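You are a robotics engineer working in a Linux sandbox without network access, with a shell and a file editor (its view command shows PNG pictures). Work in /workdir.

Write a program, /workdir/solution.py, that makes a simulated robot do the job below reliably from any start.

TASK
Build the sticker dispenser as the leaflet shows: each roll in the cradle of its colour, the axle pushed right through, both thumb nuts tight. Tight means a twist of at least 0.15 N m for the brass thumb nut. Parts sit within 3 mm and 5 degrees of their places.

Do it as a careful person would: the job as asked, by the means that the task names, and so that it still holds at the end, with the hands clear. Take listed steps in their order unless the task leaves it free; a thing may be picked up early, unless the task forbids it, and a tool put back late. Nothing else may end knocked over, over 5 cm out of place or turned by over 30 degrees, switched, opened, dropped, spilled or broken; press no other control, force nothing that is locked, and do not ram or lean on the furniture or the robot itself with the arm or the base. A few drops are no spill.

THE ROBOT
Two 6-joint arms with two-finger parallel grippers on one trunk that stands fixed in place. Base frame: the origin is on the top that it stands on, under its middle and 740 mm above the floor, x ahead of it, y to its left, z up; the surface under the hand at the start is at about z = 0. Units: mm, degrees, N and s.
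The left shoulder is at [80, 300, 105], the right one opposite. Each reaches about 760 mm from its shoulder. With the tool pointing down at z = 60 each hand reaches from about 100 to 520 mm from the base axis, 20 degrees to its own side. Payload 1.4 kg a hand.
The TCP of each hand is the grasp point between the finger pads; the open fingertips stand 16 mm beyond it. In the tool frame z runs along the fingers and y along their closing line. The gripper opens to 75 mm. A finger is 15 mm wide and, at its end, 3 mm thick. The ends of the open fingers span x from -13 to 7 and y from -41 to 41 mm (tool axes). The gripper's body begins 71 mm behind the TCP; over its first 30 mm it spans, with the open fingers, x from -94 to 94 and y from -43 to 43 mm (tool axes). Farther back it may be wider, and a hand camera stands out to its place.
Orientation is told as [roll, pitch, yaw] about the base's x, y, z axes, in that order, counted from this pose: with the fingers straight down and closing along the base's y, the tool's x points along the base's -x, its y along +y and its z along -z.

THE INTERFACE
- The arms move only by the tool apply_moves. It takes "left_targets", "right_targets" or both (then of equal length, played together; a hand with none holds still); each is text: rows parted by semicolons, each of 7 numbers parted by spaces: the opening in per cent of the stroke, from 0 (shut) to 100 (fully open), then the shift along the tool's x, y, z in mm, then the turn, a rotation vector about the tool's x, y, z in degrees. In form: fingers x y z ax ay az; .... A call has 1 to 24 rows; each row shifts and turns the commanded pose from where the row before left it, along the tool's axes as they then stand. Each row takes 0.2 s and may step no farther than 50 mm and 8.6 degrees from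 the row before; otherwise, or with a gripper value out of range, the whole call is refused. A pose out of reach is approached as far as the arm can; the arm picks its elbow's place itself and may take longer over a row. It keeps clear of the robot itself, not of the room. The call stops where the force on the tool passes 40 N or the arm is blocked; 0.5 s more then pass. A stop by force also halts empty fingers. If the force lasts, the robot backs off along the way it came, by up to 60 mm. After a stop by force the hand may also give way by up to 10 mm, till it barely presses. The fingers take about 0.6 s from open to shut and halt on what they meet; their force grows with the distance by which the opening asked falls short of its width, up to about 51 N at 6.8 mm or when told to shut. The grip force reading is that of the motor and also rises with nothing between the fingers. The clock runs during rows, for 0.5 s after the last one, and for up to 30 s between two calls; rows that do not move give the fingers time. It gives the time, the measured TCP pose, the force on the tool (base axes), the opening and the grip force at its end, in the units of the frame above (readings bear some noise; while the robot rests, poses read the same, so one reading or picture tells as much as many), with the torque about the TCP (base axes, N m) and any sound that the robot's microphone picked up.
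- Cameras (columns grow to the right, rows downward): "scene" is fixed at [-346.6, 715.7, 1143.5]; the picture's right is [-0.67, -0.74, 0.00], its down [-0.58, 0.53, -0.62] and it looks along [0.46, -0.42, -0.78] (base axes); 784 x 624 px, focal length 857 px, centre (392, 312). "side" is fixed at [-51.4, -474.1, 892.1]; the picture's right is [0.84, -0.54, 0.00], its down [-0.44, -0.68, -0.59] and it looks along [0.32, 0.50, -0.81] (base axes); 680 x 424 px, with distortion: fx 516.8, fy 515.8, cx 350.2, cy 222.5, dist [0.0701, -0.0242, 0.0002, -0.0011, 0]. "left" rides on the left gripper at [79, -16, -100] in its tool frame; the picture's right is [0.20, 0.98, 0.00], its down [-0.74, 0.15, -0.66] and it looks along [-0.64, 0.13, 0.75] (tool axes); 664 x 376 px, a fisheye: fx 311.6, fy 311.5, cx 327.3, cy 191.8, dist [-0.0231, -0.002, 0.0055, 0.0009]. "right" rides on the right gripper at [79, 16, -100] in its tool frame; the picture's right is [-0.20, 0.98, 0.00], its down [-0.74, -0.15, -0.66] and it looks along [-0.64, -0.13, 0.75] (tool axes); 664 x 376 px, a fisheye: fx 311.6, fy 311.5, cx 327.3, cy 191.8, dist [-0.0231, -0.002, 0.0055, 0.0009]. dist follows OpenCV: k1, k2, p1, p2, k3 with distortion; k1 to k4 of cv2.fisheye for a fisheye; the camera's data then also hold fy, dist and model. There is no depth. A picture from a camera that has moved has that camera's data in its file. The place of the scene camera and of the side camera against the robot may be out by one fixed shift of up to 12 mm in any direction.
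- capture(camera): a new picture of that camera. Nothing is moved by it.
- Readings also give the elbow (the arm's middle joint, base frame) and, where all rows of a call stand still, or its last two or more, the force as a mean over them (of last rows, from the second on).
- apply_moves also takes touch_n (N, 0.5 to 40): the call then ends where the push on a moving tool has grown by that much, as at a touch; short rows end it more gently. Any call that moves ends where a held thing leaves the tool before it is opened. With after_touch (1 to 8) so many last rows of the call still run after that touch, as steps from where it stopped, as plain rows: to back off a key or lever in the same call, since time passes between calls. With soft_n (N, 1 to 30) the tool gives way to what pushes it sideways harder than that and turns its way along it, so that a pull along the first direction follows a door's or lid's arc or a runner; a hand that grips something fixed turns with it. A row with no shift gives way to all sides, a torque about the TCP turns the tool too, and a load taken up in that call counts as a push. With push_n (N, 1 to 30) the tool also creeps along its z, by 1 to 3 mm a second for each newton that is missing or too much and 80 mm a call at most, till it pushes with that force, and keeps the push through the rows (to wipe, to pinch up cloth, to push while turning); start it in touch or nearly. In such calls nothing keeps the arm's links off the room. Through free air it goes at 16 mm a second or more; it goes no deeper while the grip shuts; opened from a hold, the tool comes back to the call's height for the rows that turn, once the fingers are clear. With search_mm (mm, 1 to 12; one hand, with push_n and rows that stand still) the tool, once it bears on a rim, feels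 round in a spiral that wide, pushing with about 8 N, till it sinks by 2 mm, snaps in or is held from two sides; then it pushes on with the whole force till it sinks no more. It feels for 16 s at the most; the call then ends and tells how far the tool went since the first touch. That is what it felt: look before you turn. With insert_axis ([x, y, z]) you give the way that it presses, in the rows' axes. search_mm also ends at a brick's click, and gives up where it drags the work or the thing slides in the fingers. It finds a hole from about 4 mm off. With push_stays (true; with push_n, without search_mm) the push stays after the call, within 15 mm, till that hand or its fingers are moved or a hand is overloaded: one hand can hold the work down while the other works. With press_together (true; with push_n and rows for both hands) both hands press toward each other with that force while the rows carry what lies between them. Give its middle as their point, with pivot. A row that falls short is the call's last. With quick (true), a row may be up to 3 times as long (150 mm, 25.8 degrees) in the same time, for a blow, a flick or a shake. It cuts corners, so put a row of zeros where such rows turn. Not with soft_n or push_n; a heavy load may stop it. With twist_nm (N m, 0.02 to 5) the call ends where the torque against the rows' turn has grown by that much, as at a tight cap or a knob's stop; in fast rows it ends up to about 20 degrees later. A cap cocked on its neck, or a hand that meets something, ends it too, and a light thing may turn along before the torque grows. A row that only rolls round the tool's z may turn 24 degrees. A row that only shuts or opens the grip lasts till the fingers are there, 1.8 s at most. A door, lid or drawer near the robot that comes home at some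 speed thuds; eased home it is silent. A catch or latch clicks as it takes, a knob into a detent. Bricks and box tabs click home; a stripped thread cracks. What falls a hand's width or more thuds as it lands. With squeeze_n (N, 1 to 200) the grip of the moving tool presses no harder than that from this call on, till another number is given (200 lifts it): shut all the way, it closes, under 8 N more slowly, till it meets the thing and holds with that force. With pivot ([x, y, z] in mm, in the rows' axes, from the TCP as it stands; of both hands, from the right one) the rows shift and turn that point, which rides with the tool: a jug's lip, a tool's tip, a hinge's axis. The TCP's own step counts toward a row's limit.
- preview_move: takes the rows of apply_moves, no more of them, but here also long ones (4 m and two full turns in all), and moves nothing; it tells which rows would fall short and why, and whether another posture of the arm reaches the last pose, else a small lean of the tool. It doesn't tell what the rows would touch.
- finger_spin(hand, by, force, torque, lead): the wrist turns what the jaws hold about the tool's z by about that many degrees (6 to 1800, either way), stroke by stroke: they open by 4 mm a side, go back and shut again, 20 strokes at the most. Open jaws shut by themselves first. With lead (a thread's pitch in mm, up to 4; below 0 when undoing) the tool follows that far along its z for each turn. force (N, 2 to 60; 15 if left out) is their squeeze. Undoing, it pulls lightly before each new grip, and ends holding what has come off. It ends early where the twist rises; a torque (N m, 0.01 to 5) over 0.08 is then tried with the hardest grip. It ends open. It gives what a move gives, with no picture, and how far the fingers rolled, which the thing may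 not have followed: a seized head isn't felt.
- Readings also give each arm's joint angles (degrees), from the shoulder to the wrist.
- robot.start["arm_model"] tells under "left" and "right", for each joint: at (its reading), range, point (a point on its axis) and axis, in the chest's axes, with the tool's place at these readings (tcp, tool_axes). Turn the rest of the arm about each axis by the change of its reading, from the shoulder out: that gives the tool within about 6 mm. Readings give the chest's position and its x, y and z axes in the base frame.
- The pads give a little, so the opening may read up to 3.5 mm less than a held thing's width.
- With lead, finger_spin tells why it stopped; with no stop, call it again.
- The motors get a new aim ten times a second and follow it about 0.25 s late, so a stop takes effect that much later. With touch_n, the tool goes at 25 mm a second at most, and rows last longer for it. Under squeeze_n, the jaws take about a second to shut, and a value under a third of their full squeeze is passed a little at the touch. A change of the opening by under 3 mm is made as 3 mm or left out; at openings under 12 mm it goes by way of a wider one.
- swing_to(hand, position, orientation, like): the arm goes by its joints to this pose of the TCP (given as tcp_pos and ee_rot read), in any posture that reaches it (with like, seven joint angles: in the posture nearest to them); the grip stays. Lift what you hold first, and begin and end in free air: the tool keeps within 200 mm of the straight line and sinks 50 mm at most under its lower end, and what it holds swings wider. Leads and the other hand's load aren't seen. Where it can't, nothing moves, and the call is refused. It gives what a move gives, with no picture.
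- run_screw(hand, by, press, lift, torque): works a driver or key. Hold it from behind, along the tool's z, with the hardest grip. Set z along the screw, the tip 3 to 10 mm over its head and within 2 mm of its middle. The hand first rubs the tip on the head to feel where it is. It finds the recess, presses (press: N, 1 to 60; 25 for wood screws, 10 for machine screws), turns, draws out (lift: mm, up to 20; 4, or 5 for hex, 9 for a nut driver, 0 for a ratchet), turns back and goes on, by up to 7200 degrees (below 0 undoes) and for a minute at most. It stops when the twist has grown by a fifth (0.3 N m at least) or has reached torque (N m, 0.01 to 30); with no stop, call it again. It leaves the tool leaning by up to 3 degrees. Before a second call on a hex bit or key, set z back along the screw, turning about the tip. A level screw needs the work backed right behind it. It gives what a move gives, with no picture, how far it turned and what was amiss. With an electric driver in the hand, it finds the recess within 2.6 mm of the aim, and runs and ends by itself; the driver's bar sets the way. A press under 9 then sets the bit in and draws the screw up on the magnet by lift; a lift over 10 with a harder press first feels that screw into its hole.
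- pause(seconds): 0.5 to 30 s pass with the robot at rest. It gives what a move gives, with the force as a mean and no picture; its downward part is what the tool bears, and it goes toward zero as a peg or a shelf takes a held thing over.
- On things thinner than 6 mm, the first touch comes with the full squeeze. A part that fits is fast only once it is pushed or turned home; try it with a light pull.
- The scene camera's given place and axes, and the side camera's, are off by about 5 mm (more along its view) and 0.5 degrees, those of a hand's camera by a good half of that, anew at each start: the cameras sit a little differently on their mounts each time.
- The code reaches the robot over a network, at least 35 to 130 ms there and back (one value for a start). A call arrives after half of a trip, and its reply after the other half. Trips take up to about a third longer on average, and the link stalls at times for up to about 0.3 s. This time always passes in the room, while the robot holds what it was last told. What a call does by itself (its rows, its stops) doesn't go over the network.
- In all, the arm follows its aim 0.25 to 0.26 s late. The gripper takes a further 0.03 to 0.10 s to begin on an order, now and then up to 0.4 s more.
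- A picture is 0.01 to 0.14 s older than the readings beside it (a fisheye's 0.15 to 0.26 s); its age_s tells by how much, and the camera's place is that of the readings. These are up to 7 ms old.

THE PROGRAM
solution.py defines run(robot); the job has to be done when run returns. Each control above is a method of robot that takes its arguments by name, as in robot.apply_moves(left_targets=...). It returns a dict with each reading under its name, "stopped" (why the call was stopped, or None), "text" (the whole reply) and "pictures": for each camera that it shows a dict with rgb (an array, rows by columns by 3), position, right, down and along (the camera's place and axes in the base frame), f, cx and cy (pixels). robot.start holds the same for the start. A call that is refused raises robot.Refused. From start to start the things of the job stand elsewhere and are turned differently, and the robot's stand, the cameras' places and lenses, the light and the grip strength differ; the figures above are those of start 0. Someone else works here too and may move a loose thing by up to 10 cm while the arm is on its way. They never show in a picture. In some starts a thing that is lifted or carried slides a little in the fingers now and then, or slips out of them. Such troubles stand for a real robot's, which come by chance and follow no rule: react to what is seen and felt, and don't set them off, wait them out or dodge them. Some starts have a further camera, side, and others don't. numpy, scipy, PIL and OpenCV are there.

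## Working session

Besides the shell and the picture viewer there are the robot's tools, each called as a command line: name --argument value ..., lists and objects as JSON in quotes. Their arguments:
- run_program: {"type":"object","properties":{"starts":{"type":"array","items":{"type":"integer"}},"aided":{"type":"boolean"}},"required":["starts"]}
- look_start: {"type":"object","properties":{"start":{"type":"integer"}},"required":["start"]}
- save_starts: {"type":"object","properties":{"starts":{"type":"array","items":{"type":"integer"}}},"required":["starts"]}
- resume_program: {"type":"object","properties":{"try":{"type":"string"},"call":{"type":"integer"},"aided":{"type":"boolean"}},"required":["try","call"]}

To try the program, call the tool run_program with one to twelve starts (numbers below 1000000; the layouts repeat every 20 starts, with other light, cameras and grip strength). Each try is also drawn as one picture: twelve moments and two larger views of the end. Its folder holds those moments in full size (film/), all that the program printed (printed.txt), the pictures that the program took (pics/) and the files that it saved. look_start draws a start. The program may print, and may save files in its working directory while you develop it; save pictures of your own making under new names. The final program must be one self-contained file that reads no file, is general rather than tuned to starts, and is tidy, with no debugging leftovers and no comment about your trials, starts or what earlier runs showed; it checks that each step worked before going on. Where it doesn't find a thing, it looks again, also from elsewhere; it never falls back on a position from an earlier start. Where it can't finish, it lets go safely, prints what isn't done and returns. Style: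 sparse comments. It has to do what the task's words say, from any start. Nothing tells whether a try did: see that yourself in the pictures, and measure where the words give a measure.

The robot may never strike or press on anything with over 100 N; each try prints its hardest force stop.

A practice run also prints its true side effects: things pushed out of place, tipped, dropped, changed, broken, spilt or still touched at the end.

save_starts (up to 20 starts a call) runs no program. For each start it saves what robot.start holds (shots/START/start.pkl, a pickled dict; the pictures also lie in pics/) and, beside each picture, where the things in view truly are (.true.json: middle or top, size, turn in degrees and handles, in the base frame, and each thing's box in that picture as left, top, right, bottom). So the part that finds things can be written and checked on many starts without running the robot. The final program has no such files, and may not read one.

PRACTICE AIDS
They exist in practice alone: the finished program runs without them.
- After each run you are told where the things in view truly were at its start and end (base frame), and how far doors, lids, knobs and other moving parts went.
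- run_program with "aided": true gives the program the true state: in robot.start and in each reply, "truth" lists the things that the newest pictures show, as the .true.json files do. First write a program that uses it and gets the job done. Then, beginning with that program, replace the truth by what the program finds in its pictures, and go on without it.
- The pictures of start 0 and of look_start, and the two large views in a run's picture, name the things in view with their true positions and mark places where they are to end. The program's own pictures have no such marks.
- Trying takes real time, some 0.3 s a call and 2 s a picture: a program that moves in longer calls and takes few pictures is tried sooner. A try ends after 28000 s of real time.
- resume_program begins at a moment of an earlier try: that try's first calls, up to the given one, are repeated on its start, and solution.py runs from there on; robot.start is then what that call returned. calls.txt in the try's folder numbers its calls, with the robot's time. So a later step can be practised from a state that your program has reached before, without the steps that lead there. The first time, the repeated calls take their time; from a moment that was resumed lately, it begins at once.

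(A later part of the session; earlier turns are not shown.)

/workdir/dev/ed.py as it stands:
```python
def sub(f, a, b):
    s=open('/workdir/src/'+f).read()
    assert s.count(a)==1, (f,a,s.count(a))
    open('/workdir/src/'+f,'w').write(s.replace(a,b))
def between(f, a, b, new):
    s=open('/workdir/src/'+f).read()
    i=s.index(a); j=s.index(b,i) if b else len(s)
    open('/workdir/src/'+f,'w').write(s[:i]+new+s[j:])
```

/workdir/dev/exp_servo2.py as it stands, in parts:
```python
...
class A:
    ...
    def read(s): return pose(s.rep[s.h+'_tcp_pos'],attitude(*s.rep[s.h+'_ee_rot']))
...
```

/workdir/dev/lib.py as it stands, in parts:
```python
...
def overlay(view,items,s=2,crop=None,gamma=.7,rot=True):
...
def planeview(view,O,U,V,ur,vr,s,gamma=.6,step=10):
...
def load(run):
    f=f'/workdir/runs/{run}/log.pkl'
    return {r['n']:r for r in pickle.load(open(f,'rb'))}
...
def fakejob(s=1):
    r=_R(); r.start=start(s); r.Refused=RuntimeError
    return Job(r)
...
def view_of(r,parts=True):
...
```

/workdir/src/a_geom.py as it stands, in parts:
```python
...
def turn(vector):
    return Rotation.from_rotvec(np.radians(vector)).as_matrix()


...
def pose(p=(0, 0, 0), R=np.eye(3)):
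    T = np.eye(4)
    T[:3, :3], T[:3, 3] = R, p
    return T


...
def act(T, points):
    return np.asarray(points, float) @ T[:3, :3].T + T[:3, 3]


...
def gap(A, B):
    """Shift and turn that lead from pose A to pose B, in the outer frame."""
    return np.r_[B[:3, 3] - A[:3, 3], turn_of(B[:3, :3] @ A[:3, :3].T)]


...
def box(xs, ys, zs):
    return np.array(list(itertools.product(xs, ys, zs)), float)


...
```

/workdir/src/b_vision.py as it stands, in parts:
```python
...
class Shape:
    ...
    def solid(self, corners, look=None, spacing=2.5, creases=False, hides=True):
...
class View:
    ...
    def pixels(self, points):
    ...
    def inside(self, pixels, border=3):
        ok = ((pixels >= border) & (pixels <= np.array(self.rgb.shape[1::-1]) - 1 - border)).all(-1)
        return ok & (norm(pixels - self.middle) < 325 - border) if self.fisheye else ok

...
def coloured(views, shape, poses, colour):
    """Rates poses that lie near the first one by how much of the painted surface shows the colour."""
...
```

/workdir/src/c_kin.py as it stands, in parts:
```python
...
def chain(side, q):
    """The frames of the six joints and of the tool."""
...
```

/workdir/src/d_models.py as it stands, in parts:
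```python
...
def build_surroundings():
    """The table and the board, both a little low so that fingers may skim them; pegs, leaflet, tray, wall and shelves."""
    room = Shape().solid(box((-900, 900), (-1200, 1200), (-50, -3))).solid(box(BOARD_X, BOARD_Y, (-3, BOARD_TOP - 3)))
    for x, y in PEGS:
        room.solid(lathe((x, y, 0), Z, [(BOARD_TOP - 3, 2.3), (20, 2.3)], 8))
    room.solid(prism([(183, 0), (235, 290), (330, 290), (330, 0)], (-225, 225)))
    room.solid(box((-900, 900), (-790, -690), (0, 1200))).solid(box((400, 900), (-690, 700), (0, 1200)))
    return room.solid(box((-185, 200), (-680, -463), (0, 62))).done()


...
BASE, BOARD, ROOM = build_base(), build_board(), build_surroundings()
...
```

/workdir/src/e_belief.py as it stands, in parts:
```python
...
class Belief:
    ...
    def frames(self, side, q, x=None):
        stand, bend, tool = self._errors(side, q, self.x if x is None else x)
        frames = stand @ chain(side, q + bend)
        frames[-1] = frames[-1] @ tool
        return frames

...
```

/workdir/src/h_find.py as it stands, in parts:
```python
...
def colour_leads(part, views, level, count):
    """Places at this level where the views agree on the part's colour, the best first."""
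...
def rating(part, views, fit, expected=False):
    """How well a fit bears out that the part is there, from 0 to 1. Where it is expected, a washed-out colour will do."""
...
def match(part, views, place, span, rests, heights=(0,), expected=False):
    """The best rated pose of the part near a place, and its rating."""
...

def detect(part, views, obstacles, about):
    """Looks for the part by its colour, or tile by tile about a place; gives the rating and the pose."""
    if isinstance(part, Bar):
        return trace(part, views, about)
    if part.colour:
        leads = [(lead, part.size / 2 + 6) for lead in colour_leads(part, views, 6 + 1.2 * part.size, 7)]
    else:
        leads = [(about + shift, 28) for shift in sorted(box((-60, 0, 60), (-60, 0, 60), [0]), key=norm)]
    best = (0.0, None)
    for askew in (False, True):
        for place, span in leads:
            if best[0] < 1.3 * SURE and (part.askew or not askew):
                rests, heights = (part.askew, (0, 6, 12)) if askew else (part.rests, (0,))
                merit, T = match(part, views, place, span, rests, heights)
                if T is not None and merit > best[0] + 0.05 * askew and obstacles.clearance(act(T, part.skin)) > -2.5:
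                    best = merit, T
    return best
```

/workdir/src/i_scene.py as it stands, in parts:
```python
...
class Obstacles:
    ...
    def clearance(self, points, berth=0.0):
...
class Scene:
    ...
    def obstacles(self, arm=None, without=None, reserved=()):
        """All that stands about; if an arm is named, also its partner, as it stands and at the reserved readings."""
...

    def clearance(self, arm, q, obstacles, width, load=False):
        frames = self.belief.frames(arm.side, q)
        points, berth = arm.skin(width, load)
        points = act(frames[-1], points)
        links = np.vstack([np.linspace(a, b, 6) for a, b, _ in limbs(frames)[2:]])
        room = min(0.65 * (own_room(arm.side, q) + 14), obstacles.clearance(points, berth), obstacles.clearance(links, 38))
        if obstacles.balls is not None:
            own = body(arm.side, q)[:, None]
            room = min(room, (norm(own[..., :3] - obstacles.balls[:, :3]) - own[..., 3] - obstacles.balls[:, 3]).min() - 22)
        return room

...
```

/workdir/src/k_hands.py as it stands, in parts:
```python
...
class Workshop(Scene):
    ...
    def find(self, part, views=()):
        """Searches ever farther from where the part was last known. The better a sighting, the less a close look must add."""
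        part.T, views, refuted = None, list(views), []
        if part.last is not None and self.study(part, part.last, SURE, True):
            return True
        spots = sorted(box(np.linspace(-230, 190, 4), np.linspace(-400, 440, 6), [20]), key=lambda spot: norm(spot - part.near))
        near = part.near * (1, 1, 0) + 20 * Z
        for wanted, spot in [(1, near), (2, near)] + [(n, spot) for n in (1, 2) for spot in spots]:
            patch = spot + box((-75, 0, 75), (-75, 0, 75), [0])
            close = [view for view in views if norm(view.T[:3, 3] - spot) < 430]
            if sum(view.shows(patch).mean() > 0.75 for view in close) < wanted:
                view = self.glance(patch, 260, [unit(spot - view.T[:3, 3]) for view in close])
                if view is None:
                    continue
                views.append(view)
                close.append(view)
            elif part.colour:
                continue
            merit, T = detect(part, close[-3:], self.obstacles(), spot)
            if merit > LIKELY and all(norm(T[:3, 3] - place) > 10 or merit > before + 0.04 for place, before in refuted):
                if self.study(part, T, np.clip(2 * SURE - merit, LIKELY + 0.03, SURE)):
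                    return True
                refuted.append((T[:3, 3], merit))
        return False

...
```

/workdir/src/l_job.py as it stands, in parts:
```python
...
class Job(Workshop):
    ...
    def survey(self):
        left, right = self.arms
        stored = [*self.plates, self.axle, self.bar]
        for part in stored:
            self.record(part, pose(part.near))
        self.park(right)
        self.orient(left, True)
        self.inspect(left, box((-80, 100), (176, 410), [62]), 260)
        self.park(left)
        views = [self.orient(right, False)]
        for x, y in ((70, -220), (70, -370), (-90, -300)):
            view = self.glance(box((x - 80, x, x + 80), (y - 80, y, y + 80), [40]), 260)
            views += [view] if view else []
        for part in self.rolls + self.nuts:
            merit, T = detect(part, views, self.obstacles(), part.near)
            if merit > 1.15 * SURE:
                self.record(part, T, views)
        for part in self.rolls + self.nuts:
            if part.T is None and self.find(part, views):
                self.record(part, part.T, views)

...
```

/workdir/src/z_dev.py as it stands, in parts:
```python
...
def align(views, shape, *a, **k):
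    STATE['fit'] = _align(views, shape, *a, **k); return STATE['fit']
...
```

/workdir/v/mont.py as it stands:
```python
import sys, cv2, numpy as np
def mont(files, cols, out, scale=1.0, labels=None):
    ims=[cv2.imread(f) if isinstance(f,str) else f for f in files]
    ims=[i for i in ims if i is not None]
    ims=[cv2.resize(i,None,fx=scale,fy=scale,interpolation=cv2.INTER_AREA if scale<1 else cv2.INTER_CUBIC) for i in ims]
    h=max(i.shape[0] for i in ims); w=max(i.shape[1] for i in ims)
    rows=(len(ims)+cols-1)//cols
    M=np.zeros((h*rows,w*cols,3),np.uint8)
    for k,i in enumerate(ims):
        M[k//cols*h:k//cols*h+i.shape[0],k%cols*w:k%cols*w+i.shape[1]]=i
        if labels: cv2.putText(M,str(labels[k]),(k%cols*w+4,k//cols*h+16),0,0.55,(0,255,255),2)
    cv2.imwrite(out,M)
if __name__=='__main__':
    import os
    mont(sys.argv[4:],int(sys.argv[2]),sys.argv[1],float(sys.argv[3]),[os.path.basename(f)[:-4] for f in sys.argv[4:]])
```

```bash
cd /workdir && export OMP_NUM_THREADS=1 && sed -n '36,46p' runs/032_start114/printed.txt | cut -c1-520; grep -n "TINTS =" -A3 src/*.py | cut -c1-220; cat > /tmp/t.py <<'EOF'
exec(open('/workdir/dev/lib.py').read())
L=load('032_start114')
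j=fakejob(); roll=[r for r in j.rolls if 'green' in r.name][0]
T=pose((104,-441,39.5),turn(Z*(6-90)))
ims=[]
for n in (4,5,6,11,17,94):
    v=view_of(L[n]); f=align([v],roll.shape,T,(4,4,2,5,5,8),pose(T[:3,3]),(5,4,3,2,2))
    print(n,f'{f.share:.2f} {f.count:.0f} {f.shown:.0f} col {coloured([v],roll.shape,f.T[None],"green")[0]:.2f} rating {rating(roll,[v],f):.2f}',gap(T,f.T).round(1),v.balance)
    u,w=v.pixels(T[:3,3]); 
    im=overlay(v,[],.7,gamma=1); cv2.circle(im,(int(im.shape[1]-u*.7),int(im.shape[0]-w*.7)),40,(0,255,0),1); ims.append(im)
mont(ims,3,'/workdir/v/m.png',1)
EOF
python /tmp/t.py
```

```text
[142] pic 15 right kit 0.74/267 [ 1.97 -1.19  2.06  0.13 -0.31 -0.31] 
  detect green roll 0.00 [9, 13, 15] 7s
[153] pic 16 right kit 0.83/262 [ 1.04 -1.19  1.73  0.09 -0.1  -0.16] 
  detect green roll 0.00 [13, 15, 16] 5s
    REPLY stopped in row 8 (right hand): the force on the tool passed its limit at 40 N (the readings are from after the stop); the commanded pose is now the measured one ['the right forearm leant on something, up to 15 N', 'stopped in row 8 (right hand): the force on the tool passed its limit at 40 N (the readings are from after the stop); the commanded pose is now the measured one']
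  [171] travel right [-20. -20.  95.  80.   0.   0.] err [ 0.6 -0.6  0.4 -0.  -0.1 -0.1]
[178] pic 17 left kit 0.70/159 [-3.03  4.95 -1.95  0.36  0.39 -0.1 ] 
  detect green roll 0.15 [11, 12, 17] [  84.9 -426.9   38.9] y [ 0.    1.   -0.06] z [0.   0.06 1.  ] 9s
  LOOSEN ('left', 0.016)
[194] pic 18 left kit 0.77/546 [ 1.37 -2.19  0.4   0.01 -0.   -0.08] 
  detect green roll 0.09 [16, 17, 18] [  85.5 -420.1   40. ] y [-0.98 -0.18  0.  ] z [0. 0. 1.] 5s
src/b_vision.py:6:TINTS = {'purple': (277, 16, 0.28), 'yellow': (47, 6, 0.55), 'green': (126, 18, 0.3), 'blue': (219, 10, 0.45),
src/b_vision.py-7-         'red': (2, 7, 0.55), 'orange': (25, 5.5, 0.62), 'brass': (41, 6, 0.66)}
src/b_vision.py-8-
src/b_vision.py-9-
4 0.72 66 91 col 0.46 rating 0.54 [ 0.1 -0.4  0.4  0.  -0.1  0.3] [0.96 1.01 1.04]
5 0.77 71 92 col 0.57 rating 0.69 [ 0.3  0.4  0.2  0.1 -0.   1.2] [0.96 1.01 1.04]
6 0.76 62 82 col 0.52 rating 0.64 [ 0.  -0.2  0.4  0.1 -0.6  1.4] [0.97 1.01 1.04]
11 0.80 55 69 col 0.58 rating 0.69 [ 1.  -0.   0.6  0.1 -2.1  1.2] [0.97 1.01 1.02]
17 0.55 27 49 col 0.24 rating 0.18 [ 0.6  0.4 -0.1 -0.1  0.5  1.4] [0.96 1.02 1.03]
94 0.00 0 0 col 0.00 rating 0.00 [0. 0. 0. 0. 0. 0.] [0.97 1.01 1.04]
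```

View /workdir/v/m.png

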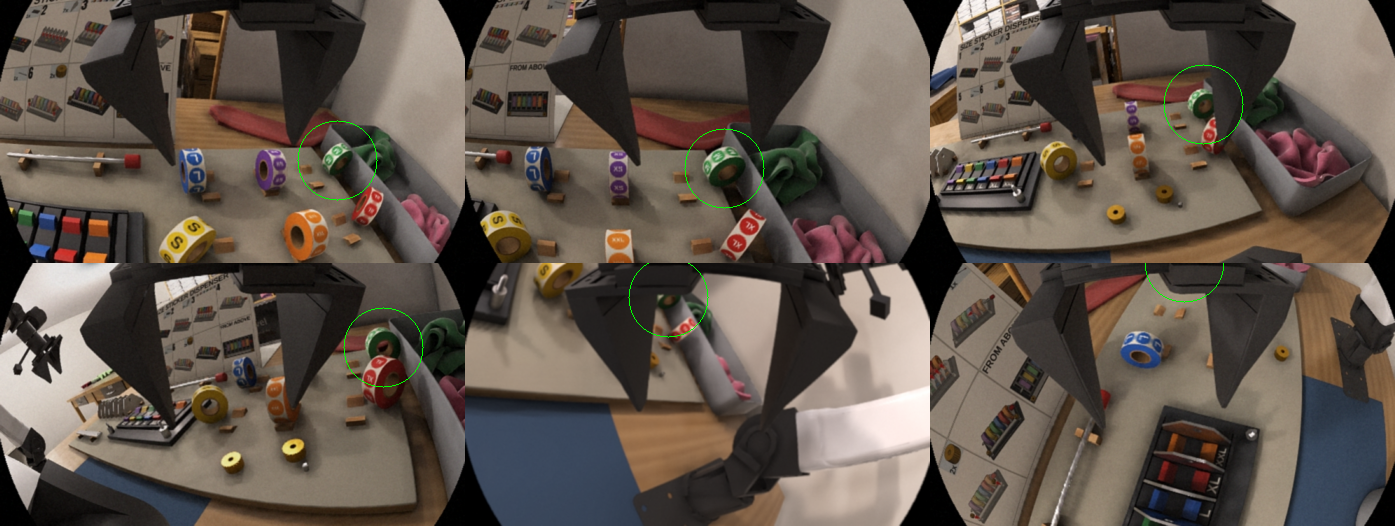

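```bash
cd /workdir && export OMP_NUM_THREADS=1 && cat > /tmp/t.py <<'EOF'
exec(open('/workdir/dev/lib.py').read())
L=load('032_start114')
j=fakejob(114 if os.path.exists('shots/114') else 14); roll=[r for r in j.rolls if 'green' in r.name][0]
j.belief.kit=pose((330,30,0))
views=[view_of(L[n]) for n in (3,4,5,6)]
ob=j.obstacles()
for lead in colour_leads(roll,views,6+1.2*22,7):
    m,T=match(roll,views,lead,17,roll.rests)
    print(lead,f'{m:.2f}',T[:3,3].round(1),f'{ob.clearance(act(T,roll.skin)):.1f}')
C=pickle.load(open('runs/032_start114/calls.pkl','rb'))
for c in C:
    if 148<c['t']<172 and c['side']=='right':
        F=chain('right',c['q']); print(f"{c['t']:.1f}",c['by'],c['q'].round(0),'cmd',c['cmd'].round(0),'elbow',F[2][:3,3].round(0),'wrist',F[3][:3,3].round(0),'tcp',F[-1][:3,3].round(0),c['F'])
EOF
python /tmp/t.py; grep -E "green" runs/030_start94/printed.txt | head -5 | cut -c1-170; cat src/c_kin.py
```

```text
[  87.  -421.    32.4] 0.69 [ 103.9 -440.6   40.1] -6.5
[ 126.  -448.    32.4] 0.68 [ 104.3 -441.    39.7] -7.0
[15.  17.  32.4] 0.11 [-5.4 13.7 40.4] -5.0
150.3 inspect [ 28.  16.  82.  74.  14. -90.] cmd [ 28.  16.  81.  74.  14. -90.] elbow [ 141. -257.  359.] wrist [ 362. -140.  388.] tcp [353. -49. 166.] [-1.5, -1.9, -1.0]
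153.3 g [  47.   37.   57.   75.  -31. -109.] cmd [  47.   38.   57.   75.  -31. -109.] elbow [ 183. -168.  315.] wrist [352.  15. 355.] tcp [428.  24. 124.] [-3.9, -5.3, -2.4]
159.3 inspect [  47.   37.   57.   75.  -31. -109.] cmd [  47.   38.   57.   75.  -31. -109.] elbow [ 183. -168.  315.] wrist [352.  15. 355.] tcp [428.  24. 124.] [-1.8, -2.9, -0.8]
165.2 g [-60.   1. 101.  84. -13.  22.] cmd [-60.   0. 101.  85. -13.  22.] elbow [  72. -320.  369.] wrist [ 196. -540.  377.] tcp [ 116. -509.  151.] [2.6, -3.2, 2.9]
167.2 g [-79.   3. 106.  84. -11.  44.] cmd [-81.   9. 105.  83. -12.  46.] elbow [  67. -335.  369.] wrist [ 117. -581.  344.] tcp [  39. -509.  127.] [1.1, 0.8, -0.5]
168.0 g [-79.   3. 106.  84. -11.  44.] cmd [-79.   3. 106.  84. -11.  44.] elbow [  67. -335.  369.] wrist [ 117. -581.  344.] tcp [  39. -509.  127.] [0.6, -0.5, -0.7]
171.0 g [-20. -20.  95.  80.   0.   0.] cmd [-20. -21.  94.  80.   0.  -0.] elbow [  -6. -276.  353.] wrist [ 202. -352.  475.] tcp [ 260. -373.  238.] [0.0, -1.2, -0.9]
  detect green roll 0.37 [3, 4, 5, 6] [-23.8  15.1  58. ] y [-0.01  1.   -0.04] z [-0.    0.04  1.  ] 9s
  detect green roll 0.00 [5, 6, 7] 4s
  detect green roll 0.00 [6, 7, 8] 4s
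  detect green roll 0.00 [7, 8, 9] 6s
  detect green roll 0.00 [8, 9, 10] 7s


# ---------------------------------------------------------------- the arms' kinematics

DOWN = np.diag([-1.0, 1.0, -1.0])
FOOT = {'left': np.array([60.0, 300.0, 105.0]), 'right': np.array([60.0, -300.0, 105.0])}
LINKS = np.array([(0, 0, 0), (20, 0, 0), (0, 0, 264), (-60, 0, 245), (0, 0, 74), (0, 0, 0)], float)
AXES = np.array([Z, Y, Y, Y, -X, -Z])
TIP = np.array([44.0, 0.0, 166.3])
LOWEST = np.array([-148, -88, 29, -88, -88, -118])
HIGHEST = np.array([148, 118, 175, 88, 88, 118])
HAND_BALLS = np.array([(-38, 0, -59, 86), (79, 20, -118, 37), (79, -20, -118, 37), (-7, 31, -11, 39), (-7, -31, -11, 39)], float)


def attitude(roll, pitch, yaw):
    return Rotation.from_euler('xyz', [roll, pitch, yaw], degrees=True).as_matrix() @ DOWN


def chain(side, q):
    """The frames of the six joints and of the tool."""
    frames, T = [], pose(FOOT[side])
    for link, R in zip(LINKS, turn(AXES * np.asarray(q)[:, None])):
        T = T @ pose(link, R)
        frames.append(T)
    return np.array(frames + [T @ pose(TIP)])


def joints(side, T):
    """Joint angles for one or many tool poses."""
    R = T[..., :3, :3]
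    w = T[..., :3, 3] - R @ TIP - FOOT[side]
    swing = np.arctan2(w[..., 1], w[..., 0])
    c, s = np.cos(swing)[..., None], np.sin(swing)[..., None]
    out, across, up = c * R[..., 0, :] + s * R[..., 1, :], c * R[..., 1, :] - s * R[..., 0, :], R[..., 2, :]
    pitch = np.arctan2(out[..., 2], -up[..., 2])
    r, h = np.hypot(w[..., 0], w[..., 1]) - LINKS[1, 0] - LINKS[4, 2] * np.sin(pitch), w[..., 2] + LINKS[4, 2] * np.cos(pitch)
    upper, fore, span = norm(LINKS[2]), norm(LINKS[3]), np.hypot(r, h)
    shoulder = np.arctan2(r, h) - np.arccos(np.clip((upper ** 2 + span ** 2 - fore ** 2) / (2 * upper * span), -1, 1))
    elbow = np.arctan2(r - upper * np.sin(shoulder), h - upper * np.cos(shoulder)) - shoulder - np.arctan2(*LINKS[3, ::2])
    hinge = -np.cos(pitch)[..., None] * out - np.sin(pitch)[..., None] * up
    return np.degrees(np.stack([swing, shoulder, elbow, np.pi - pitch - shoulder - elbow,
                                np.arcsin(np.clip(across[..., 2], -1, 1)), np.arctan2(hinge[..., 1], hinge[..., 0])], -1))


def spare(q):
    return np.minimum(q - LOWEST, HIGHEST - q).min(-1)


def off_segment(points, a, b):
    along = np.clip((points - a) @ (b - a) / ((b - a) @ (b - a)), 0, 1)
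    return norm(points - a - along[..., None] * (b - a))


def own_room(side, q):
    """How far the hand stays from where the robot refuses to go for fear of meeting itself."""
    frames = chain(side, q)
    balls = act(frames[-1], HAND_BALLS[:, :3])
    from_feet = balls - np.array(list(FOOT.values()))[:, None] * (1, 1, 0)
    rooms = np.vstack([off_segment(balls, *frames[1:3, :3, 3]) - 27, off_segment(from_feet, 0 * Z, 91 * Z) - 34,
                       norm(np.maximum(abs(from_feet + 15 * X) - (30, 96, 48), 0))])
    return (rooms - HAND_BALLS[:, 3]).min()


def body(side, q):
    """Balls, as centre and radius, that stand for the hand and the links when the robot keeps its arms apart."""
    frames = chain(side, q)
    links = np.vstack([np.linspace(*frames[k:k + 2, :3, 3], n) for k, n in ((1, 7), (2, 7), (3, 3))])
    return np.vstack([np.c_[act(frames[-1], HAND_BALLS[:, :3]), HAND_BALLS[:, 3]], np.c_[links, np.full(len(links), 38)]])
```

```bash
cd /workdir && export OMP_NUM_THREADS=1 && ls runs/032_start114/film | tr '\n' ' '; cat > /tmp/t.py <<'EOF'
exec(open('/workdir/dev/lib.py').read())
L=load('032_start114')
ims=[]
wall=box(np.arange(-400,401,50),[-690],[0,100,200,300,400]); wrist=np.array([(117-330,-581-30,344),(117-330,-581-30,0)])
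cand=[]
for n,r in L.items():
    v=view_of(r); ok=v.inside(v.pixels(wrist))
    if ok.any(): cand.append((n,r['side'],ok.tolist()))
print(cand[:30])
for n in [c[0] for c in cand if c[2][0]][:2]+[c[0] for c in cand if c[2][1]][:4]:
    v=view_of(L[n]); im=overlay(v,[],1,gamma=.8,rot=False)
    for p in v.pixels(wall): cv2.circle(im,(int(p[0]),int(p[1])),2,(0,0,255),-1)
    for p in v.pixels(wrist): cv2.circle(im,(int(p[0]),int(p[1])),6,(0,255,0),2)
    im=cv2.rotate(im,cv2.ROTATE_180); cv2.putText(im,str(n),(5,20),0,.7,(0,255,255),2); ims.append(im)
mont(ims[:4],2,'/workdir/v/m.png',1)
EOF
python /tmp/t.py
```

```text
00_0s.png 01_26s.png 02_82s.png 03_114s.png 04_177s.png 05_234s.png 06_338s.png 07_426s.png 08_594s.png 09_736s.png 10_964s.png 11_1028s.png [(6, 'right', [False, True]), (8, 'right', [False, True]), (9, 'right', [False, True]), (15, 'right', [False, True]), (16, 'right', [False, True]), (17, 'left', [True, True]), (18, 'left', [False, True]), (21, 'left', [False, True]), (25, 'left', [False, True]), (26, 'right', [False, True]), (27, 'right', [False, True]), (35, 'left', [True, True]), (36, 'left', [True, True]), (83, 'left', [False, True]), (84, 'left', [False, True]), (85, 'left', [False, True]), (86, 'left', [False, True]), (87, 'left', [False, True]), (89, 'right', [False, True]), (90, 'right', [False, True]), (91, 'right', [False, True]), (94, 'right', [False, True]), (95, 'right', [False, True]), (97, 'left', [False, True]), (103, 'right', [False, True]), (113, 'left', [True, True])]
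```

View /workdir/v/m.png

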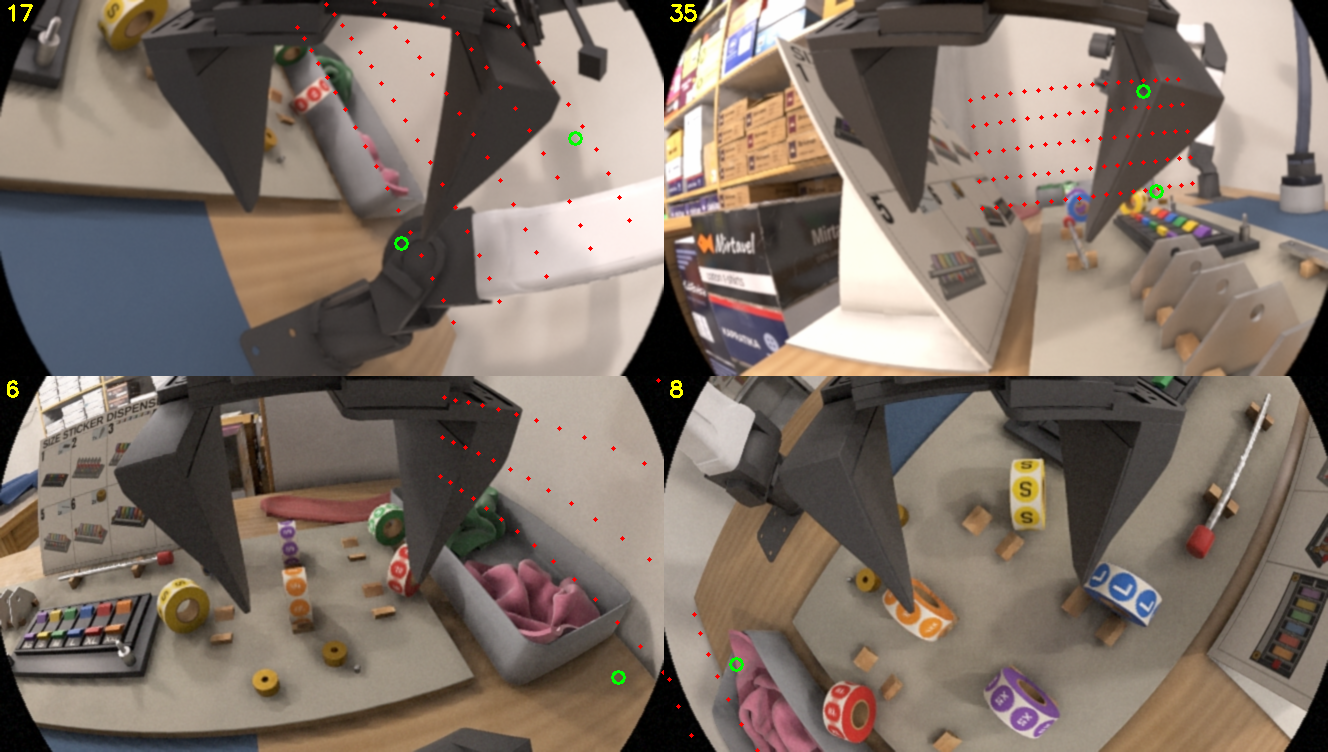

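```bash
cd /workdir && export OMP_NUM_THREADS=1 && cat > /tmp/t.py <<'EOF'
exec(open('/workdir/dev/lib.py').read())
L=load('032_start114')
j=fakejob(14); j.belief.kit=pose((330,30,0)); arm=j.arms[1]
ob=j.obstacles()
for q in ([-79,3,106,84,-11,44],[-81,9,105,83,-12,46]):
    F=j.belief.frames('right',np.array(q,float)); print('wrist',F[3][:3,3].round(0),'hand',F[4][:3,3].round(0),'tcp',F[-1][:3,3].round(0),'clear',j.clearance(arm,np.array(q,float),ob,75))
print(open('runs/032_start114/printed.txt').read().split('\nkit')[-1][:30])
ims=[planeview(view_of(L[n]),(0,0,0),X,Y,(-420,60),(-560,-760),1.35,step=40) for n in (6,17,18,26)]
mont(ims,2,'/workdir/v/m.png',1)
EOF
python /tmp/t.py; grep -l "leant\|passed its limit" runs/*/printed.txt | tr '\n' ' '
```

```text
wrist [-216. -610.  346.] hand [-219. -593.  274.] tcp [-292. -540.  127.] clear 30.0
wrist [-222. -636.  321.] hand [-225. -614.  250.] tcp [-301. -551.  110.] clear 16.28918923335243
 [328.49  26.64   0.  ]
real 1
runs/010_start4/printed.txt runs/016_start23/printed.txt runs/032_start114/printed.txt 
```

View /workdir/v/m.png

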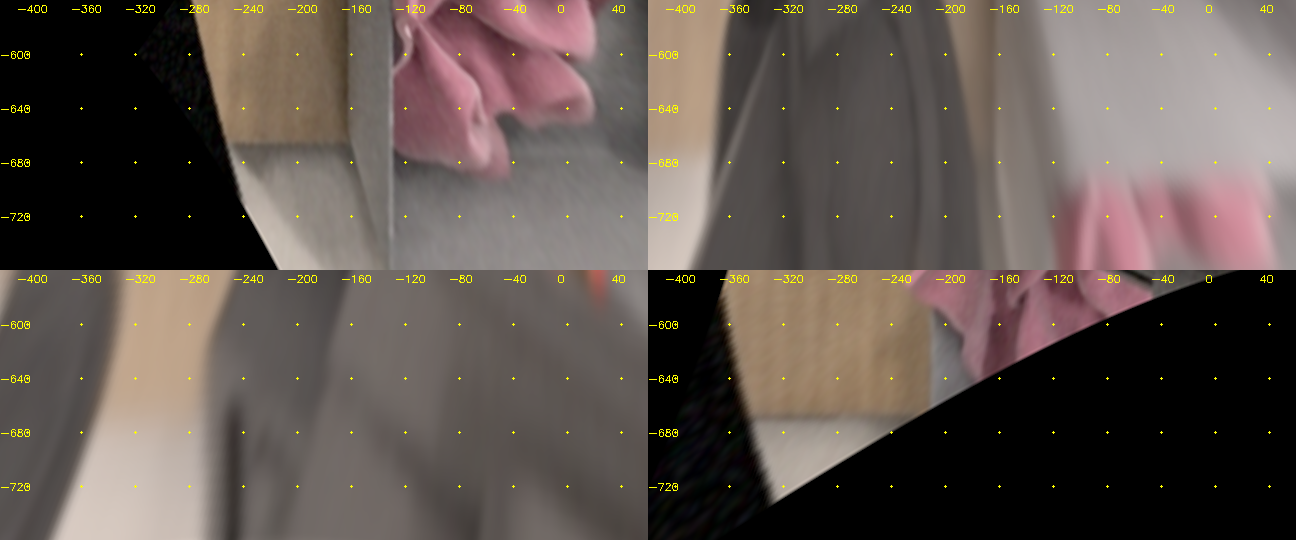

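```bash
cd /workdir && export OMP_NUM_THREADS=1 && cat > /tmp/e.py <<'EOF'
exec(open('/workdir/dev/ed.py').read())
sub('d_models.py',"room.solid(box((-900, 900), (-790, -690), (0, 1200)))","room.solid(box((-900, 900), (-790, -655), (0, 1200)))")
sub('h_find.py',"def detect(part, views, obstacles, about):","def detect(part, views, has_room, about):")
sub('h_find.py',"and obstacles.clearance(act(T, part.skin)) > -2.5:","and has_room(part, T):")
sub('k_hands.py',"detect(part, close[-3:], self.obstacles(), spot)","detect(part, close[-3:], self.has_room, spot)")
sub('l_job.py',"detect(part, views, self.obstacles(), part.near)","detect(part, views, self.has_room, part.near)")
sub('i_scene.py',"""    def clearance(self, arm, q, obstacles, width, load=False):
""",'''    def has_room(self, part, T):
        """Whether the part could lie at T. The surroundings are modelled on the large side, so it may reach into them."""
        points = act(T, part.skin)
        solids = [(BASE, np.eye(4)), (BOARD, self.board)] + [(p.shape, p.T) for p in self.parts if p.T is not None]
        return Obstacles(solids).clearance(points) > -2.5 and self.obstacles().clearance(points) > -20

    def clearance(self, arm, q, obstacles, width, load=False):
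''')
EOF
python /tmp/e.py && ./mk.sh && for f in runs/029*/printed.txt runs/030*/printed.txt runs/032*/printed.txt; do python - "$f" <<'EOF'
import sys,re
f=sys.argv[1]; t=open(f).read(); t=t[:t.index('PLAN')]
d=re.findall(r'detect (.*?) (\d\.\d\d)',t)
s=int(f.split('start')[1].split('/')[0])
print(s,f'L{s%20}',len(d),' '.join(f"{n.replace('thumb ','').replace(' roll','')}:{m}" for n,m in d[:8] if float(m)<0.6),end=' | ')
EOF
done; echo; grep -h -B1 "passed its limit" runs/010_start4/printed.txt runs/016_start23/printed.txt | cut -c1-250
```

```text
2335 solution.py
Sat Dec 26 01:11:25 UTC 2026
100 L0 8 purple:0.55 | 66 L6 8 blue:0.59 | 68 L8 8  | 72 L12 8  | 76 L16 8  | 77 L17 8  | 78 L18 8  | 79 L19 8  | 83 L3 8  | 84 L4 8 green:0.59 nut 2:0.58 | 85 L5 12 red:0.26 orange:0.53 nut 2:0.00 | 95 L15 9 nut 2:0.54 | 104 L4 8  | 105 L5 19 red:0.45 orange:0.00 nut 2:0.00 | 108 L8 8  | 112 L12 8 blue:0.56 | 113 L13 8  | 81 L1 10 red:0.18 | 82 L2 8  | 87 L7 8 blue:0.57 | 89 L9 8 purple:0.56 | 90 L10 9 green:0.30 | 91 L11 8  | 94 L14 41 green:0.37 | 101 L1 10 red:0.21 | 102 L2 9 green:0.53 | 103 L3 8  | 106 L6 9 red:0.48 | 107 L7 10 purple:0.52 blue:0.43 | 109 L9 8  | 110 L10 9 green:0.52 | 111 L11 8  | 114 L14 41 green:0.00 | 115 L15 8 green:0.57 blue:0.56 | 116 L16 8 purple:0.57 | 117 L17 8 green:0.58 | 
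Trying again: the right arm halted: stopped in row 4 (right hand): the arm was blocked (forearm on the other arm); the commanded pose is now the measured one.
    REPLY stopped in row 8 (right hand): the force on the tool passed its limit at 40 N (the readings are from after the stop); the commanded pose is now the measured one ['the right forearm leant on something, up to 6 N', 'stopped in row 8 (right ha
Trying again: the right arm halted: stopped in row 8 (right hand): the force on the tool passed its limit at 40 N (the readings are from after the stop); the commanded pose is now the measured one.
```

```bash
cd /workdir && export OMP_NUM_THREADS=1 && for r in 030_start105 029_start85 030_start81 032_start101 030_start90 032_start107; do echo "== $r"; sed -n '1,/PLAN/p' runs/$r/printed.txt | grep -E "detect|study" | sed -E 's/ y \[.*//; s/ +/ /g; s/ roll//; s/thumb //' | tr '\n' ';' | cut -c1-1150; echo; done
```

```text
== 030_start105
 detect purple 0.88 [3, 4, 5, 6] [ 100.6 -335.2 39.4]; detect yellow 0.77 [3, 4, 5, 6] [ -14.8 -215.3 39.3]; detect green 0.86 [3, 4, 5, 6] [ 60.5 -422.6 40.4]; detect blue 0.86 [3, 4, 5, 6] [ 106.9 -186.3 39. ]; detect red 0.45 [3, 4, 5, 6] [ 239.1 -292.6 28. ]; detect orange 0.00 [3, 4, 5, 6] 4s; detect nut 1 0.80 [3, 4, 5, 6] [-100.1 -260.6 17.8]; detect nut 2 0.00 [3, 4, 5, 6] 2s; detect red 0.28 [5, 6, 7] [ 180.7 -397.1 47. ]; detect red 0.21 [6, 7, 8] [ 244.2 -316.7 27.8]; detect red 0.74 [7, 8, 9] [ -60.2 -414.4 39.7]; study red True [ -60. -414.18 39.97]; detect orange 0.51 [5, 6, 12] [ -4.9 -354.6 39.4]; study orange True [ -4.82 -354.93 40.41]; detect nut 2 0.57 [5, 6, 15] [-101.3 -261.9 18.4]; study nut 2 False ; detect nut 2 0.63 [6, 15, 18] [-101.2 -261. 18.2]; detect nut 2 0.65 [15, 18, 19] [-101. -261.2 18.3]; detect nut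 2 0.00 [18, 19, 20] 1s; detect nut 2 0.54 [6, 15, 21] [-100.8 -261.3 17.8]; detect nut 2 0.00 [20, 21, 22] 1s; detect nut 2 0.51 [6, 20, 23] [-246. -296.9 12.4]; study nut 2 True [-254.41 -298.04 6.23];

== 029_start85
 detect purple 0.84 [3, 4, 5, 6] [ 100.8 -335.4 38.7]; detect yellow 0.76 [3, 4, 5, 6] [ -14.5 -215.2 39. ]; detect green 0.79 [3, 4, 5, 6] [ 60.4 -423.4 39.4]; detect blue 0.76 [3, 4, 5, 6] [ 107.2 -186.2 38.6]; detect red 0.26 [3, 4, 5, 6] [ 282.2 -278.8 28. ]; detect orange 0.53 [3, 4, 5, 6] [ -4.8 -354.8 39.4]; detect nut 1 0.92 [3, 4, 5, 6] [ -99.9 -260.4 17.7]; detect nut 2 0.00 [3, 4, 5, 6] 2s; detect red 0.39 [5, 6, 7] [ -60.7 -416.2 39. ]; study red True [ -60.32 -413.69 40.43]; detect orange 0.71 [5, 6, 10] [ -5. -354.8 40.2]; study orange True [ -4.86 -354.47 40.14]; detect nut 2 0.70 [5, 6, 13] [-100.7 -261.3 18.2]; study nut 2 False ; detect nut 2 0.64 [6, 13, 16] [-254.8 -297.4 6. ]; study nut 2 True [-254.5 -297.82 6.11];

== 030_start81
 detect purple 0.76 [3, 4, 5, 6] [ 151.8 -293.2 39. ]; detect yellow 0.77 [3, 4, 5, 6] [ -14.8 -214.9 38.9]; detect green 0.71 [3, 4, 5, 6] [ 143.4 -397.4 39.7]; detect blue 0.67 [3, 4, 5, 6] [ 35.8 -155.9 38.6]; detect red 0.18 [3, 4, 5, 6] [ 259.6 -288.8 27.8]; detect orange 0.87 [3, 4, 5, 6] [ -8.4 -330.2 39.5]; detect nut 1 0.88 [3, 4, 5, 6] [-115. -299.4 17.7]; detect nut 2 0.82 [3, 4, 5, 6] [ -99.9 -260.3 17.7]; detect red 0.18 [5, 6, 7] [ 259.8 -289.5 27.1]; detect red 0.67 [6, 7, 8] [ -14.9 -385.5 39.6]; study red True [ -14.91 -385.17 39.58];

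== 032_start101
 detect purple 0.78 [3, 4, 5, 6] [ 152. -293.3 38.7]; detect yellow 0.77 [3, 4, 5, 6] [ -14.8 -214.9 39.1]; detect green 0.71 [3, 4, 5, 6] [ 143.7 -397.4 39.4]; detect blue 0.75 [3, 4, 5, 6] [ 35.9 -156. 38.9]; detect red 0.21 [3, 4, 5, 6] [ 277.2 -284.7 28.4]; detect orange 0.91 [3, 4, 5, 6] [ -8.3 -330.2 39.5]; detect nut 1 0.70 [3, 4, 5, 6] [-114.9 -298.9 17.8]; detect nut 2 0.83 [3, 4, 5, 6] [ -99.9 -260. 17.6]; detect red 0.23 [5, 6, 7] [ 217.6 -367. 27.2]; detect red 0.70 [6, 7, 8] [ -14.9 -385.6 39.9]; study red True [ -15.04 -385.19 39.31];

== 030_start90
 detect purple 0.69 [4, 5, 6, 7] [ 66.9 -343.2 40.6]; detect yellow 0.78 [4, 5, 6, 7] [ -28.8 -178.1 39.5]; detect green 0.30 [4, 5, 6, 7] [ 152.8 -365.6 38.6]; detect blue 0.63 [4, 5, 6, 7] [ 112.7 -190.6 38.8]; detect red 0.85 [4, 5, 6, 7] [ 2.1 -419.5 39.7]; detect orange 0.85 [4, 5, 6, 7] [ -14.7 -300.2 39.4]; detect nut 1 0.87 [4, 5, 6, 7] [-119.2 -336.2 18.1]; detect nut 2 0.92 [4, 5, 6, 7] [-100.1 -260.2 17.9]; detect green 0.67 [6, 7, 8] [ 149. -364.3 39.1]; study green True [ 148.77 -363.77 38.58];

== 032_start107
 detect purple 0.52 [3, 4, 5, 6] [ 130.6 -276.3 39.7]; detect yellow 0.66 [3, 4, 5, 6] [ -16.9 -193. 39.7]; detect green 0.76 [3, 4, 5, 6] [ 72.6 -412.3 40. ]; detect blue 0.43 [3, 4, 5, 6] [ 145.6 -185. 38.4]; detect red 0.70 [3, 4, 5, 6] [ -18. -410.4 39.3]; detect orange 0.77 [3, 4, 5, 6] [ -58.8 -330. 39.5]; detect nut 1 0.90 [3, 4, 5, 6] [ -99.8 -260.2 17.5]; detect nut 2 0.78 [3, 4, 5, 6] [-114.9 -357.2 17.6]; detect purple 0.51 [5, 6, 7] [ 131.9 -276.2 38.8]; study purple True [ 131.28 -275.99 38.88]; detect blue 0.45 [5, 6, 10] [ 143.5 -186.1 40.2]; study blue True [ 144.45 -184.81 37.92];
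```

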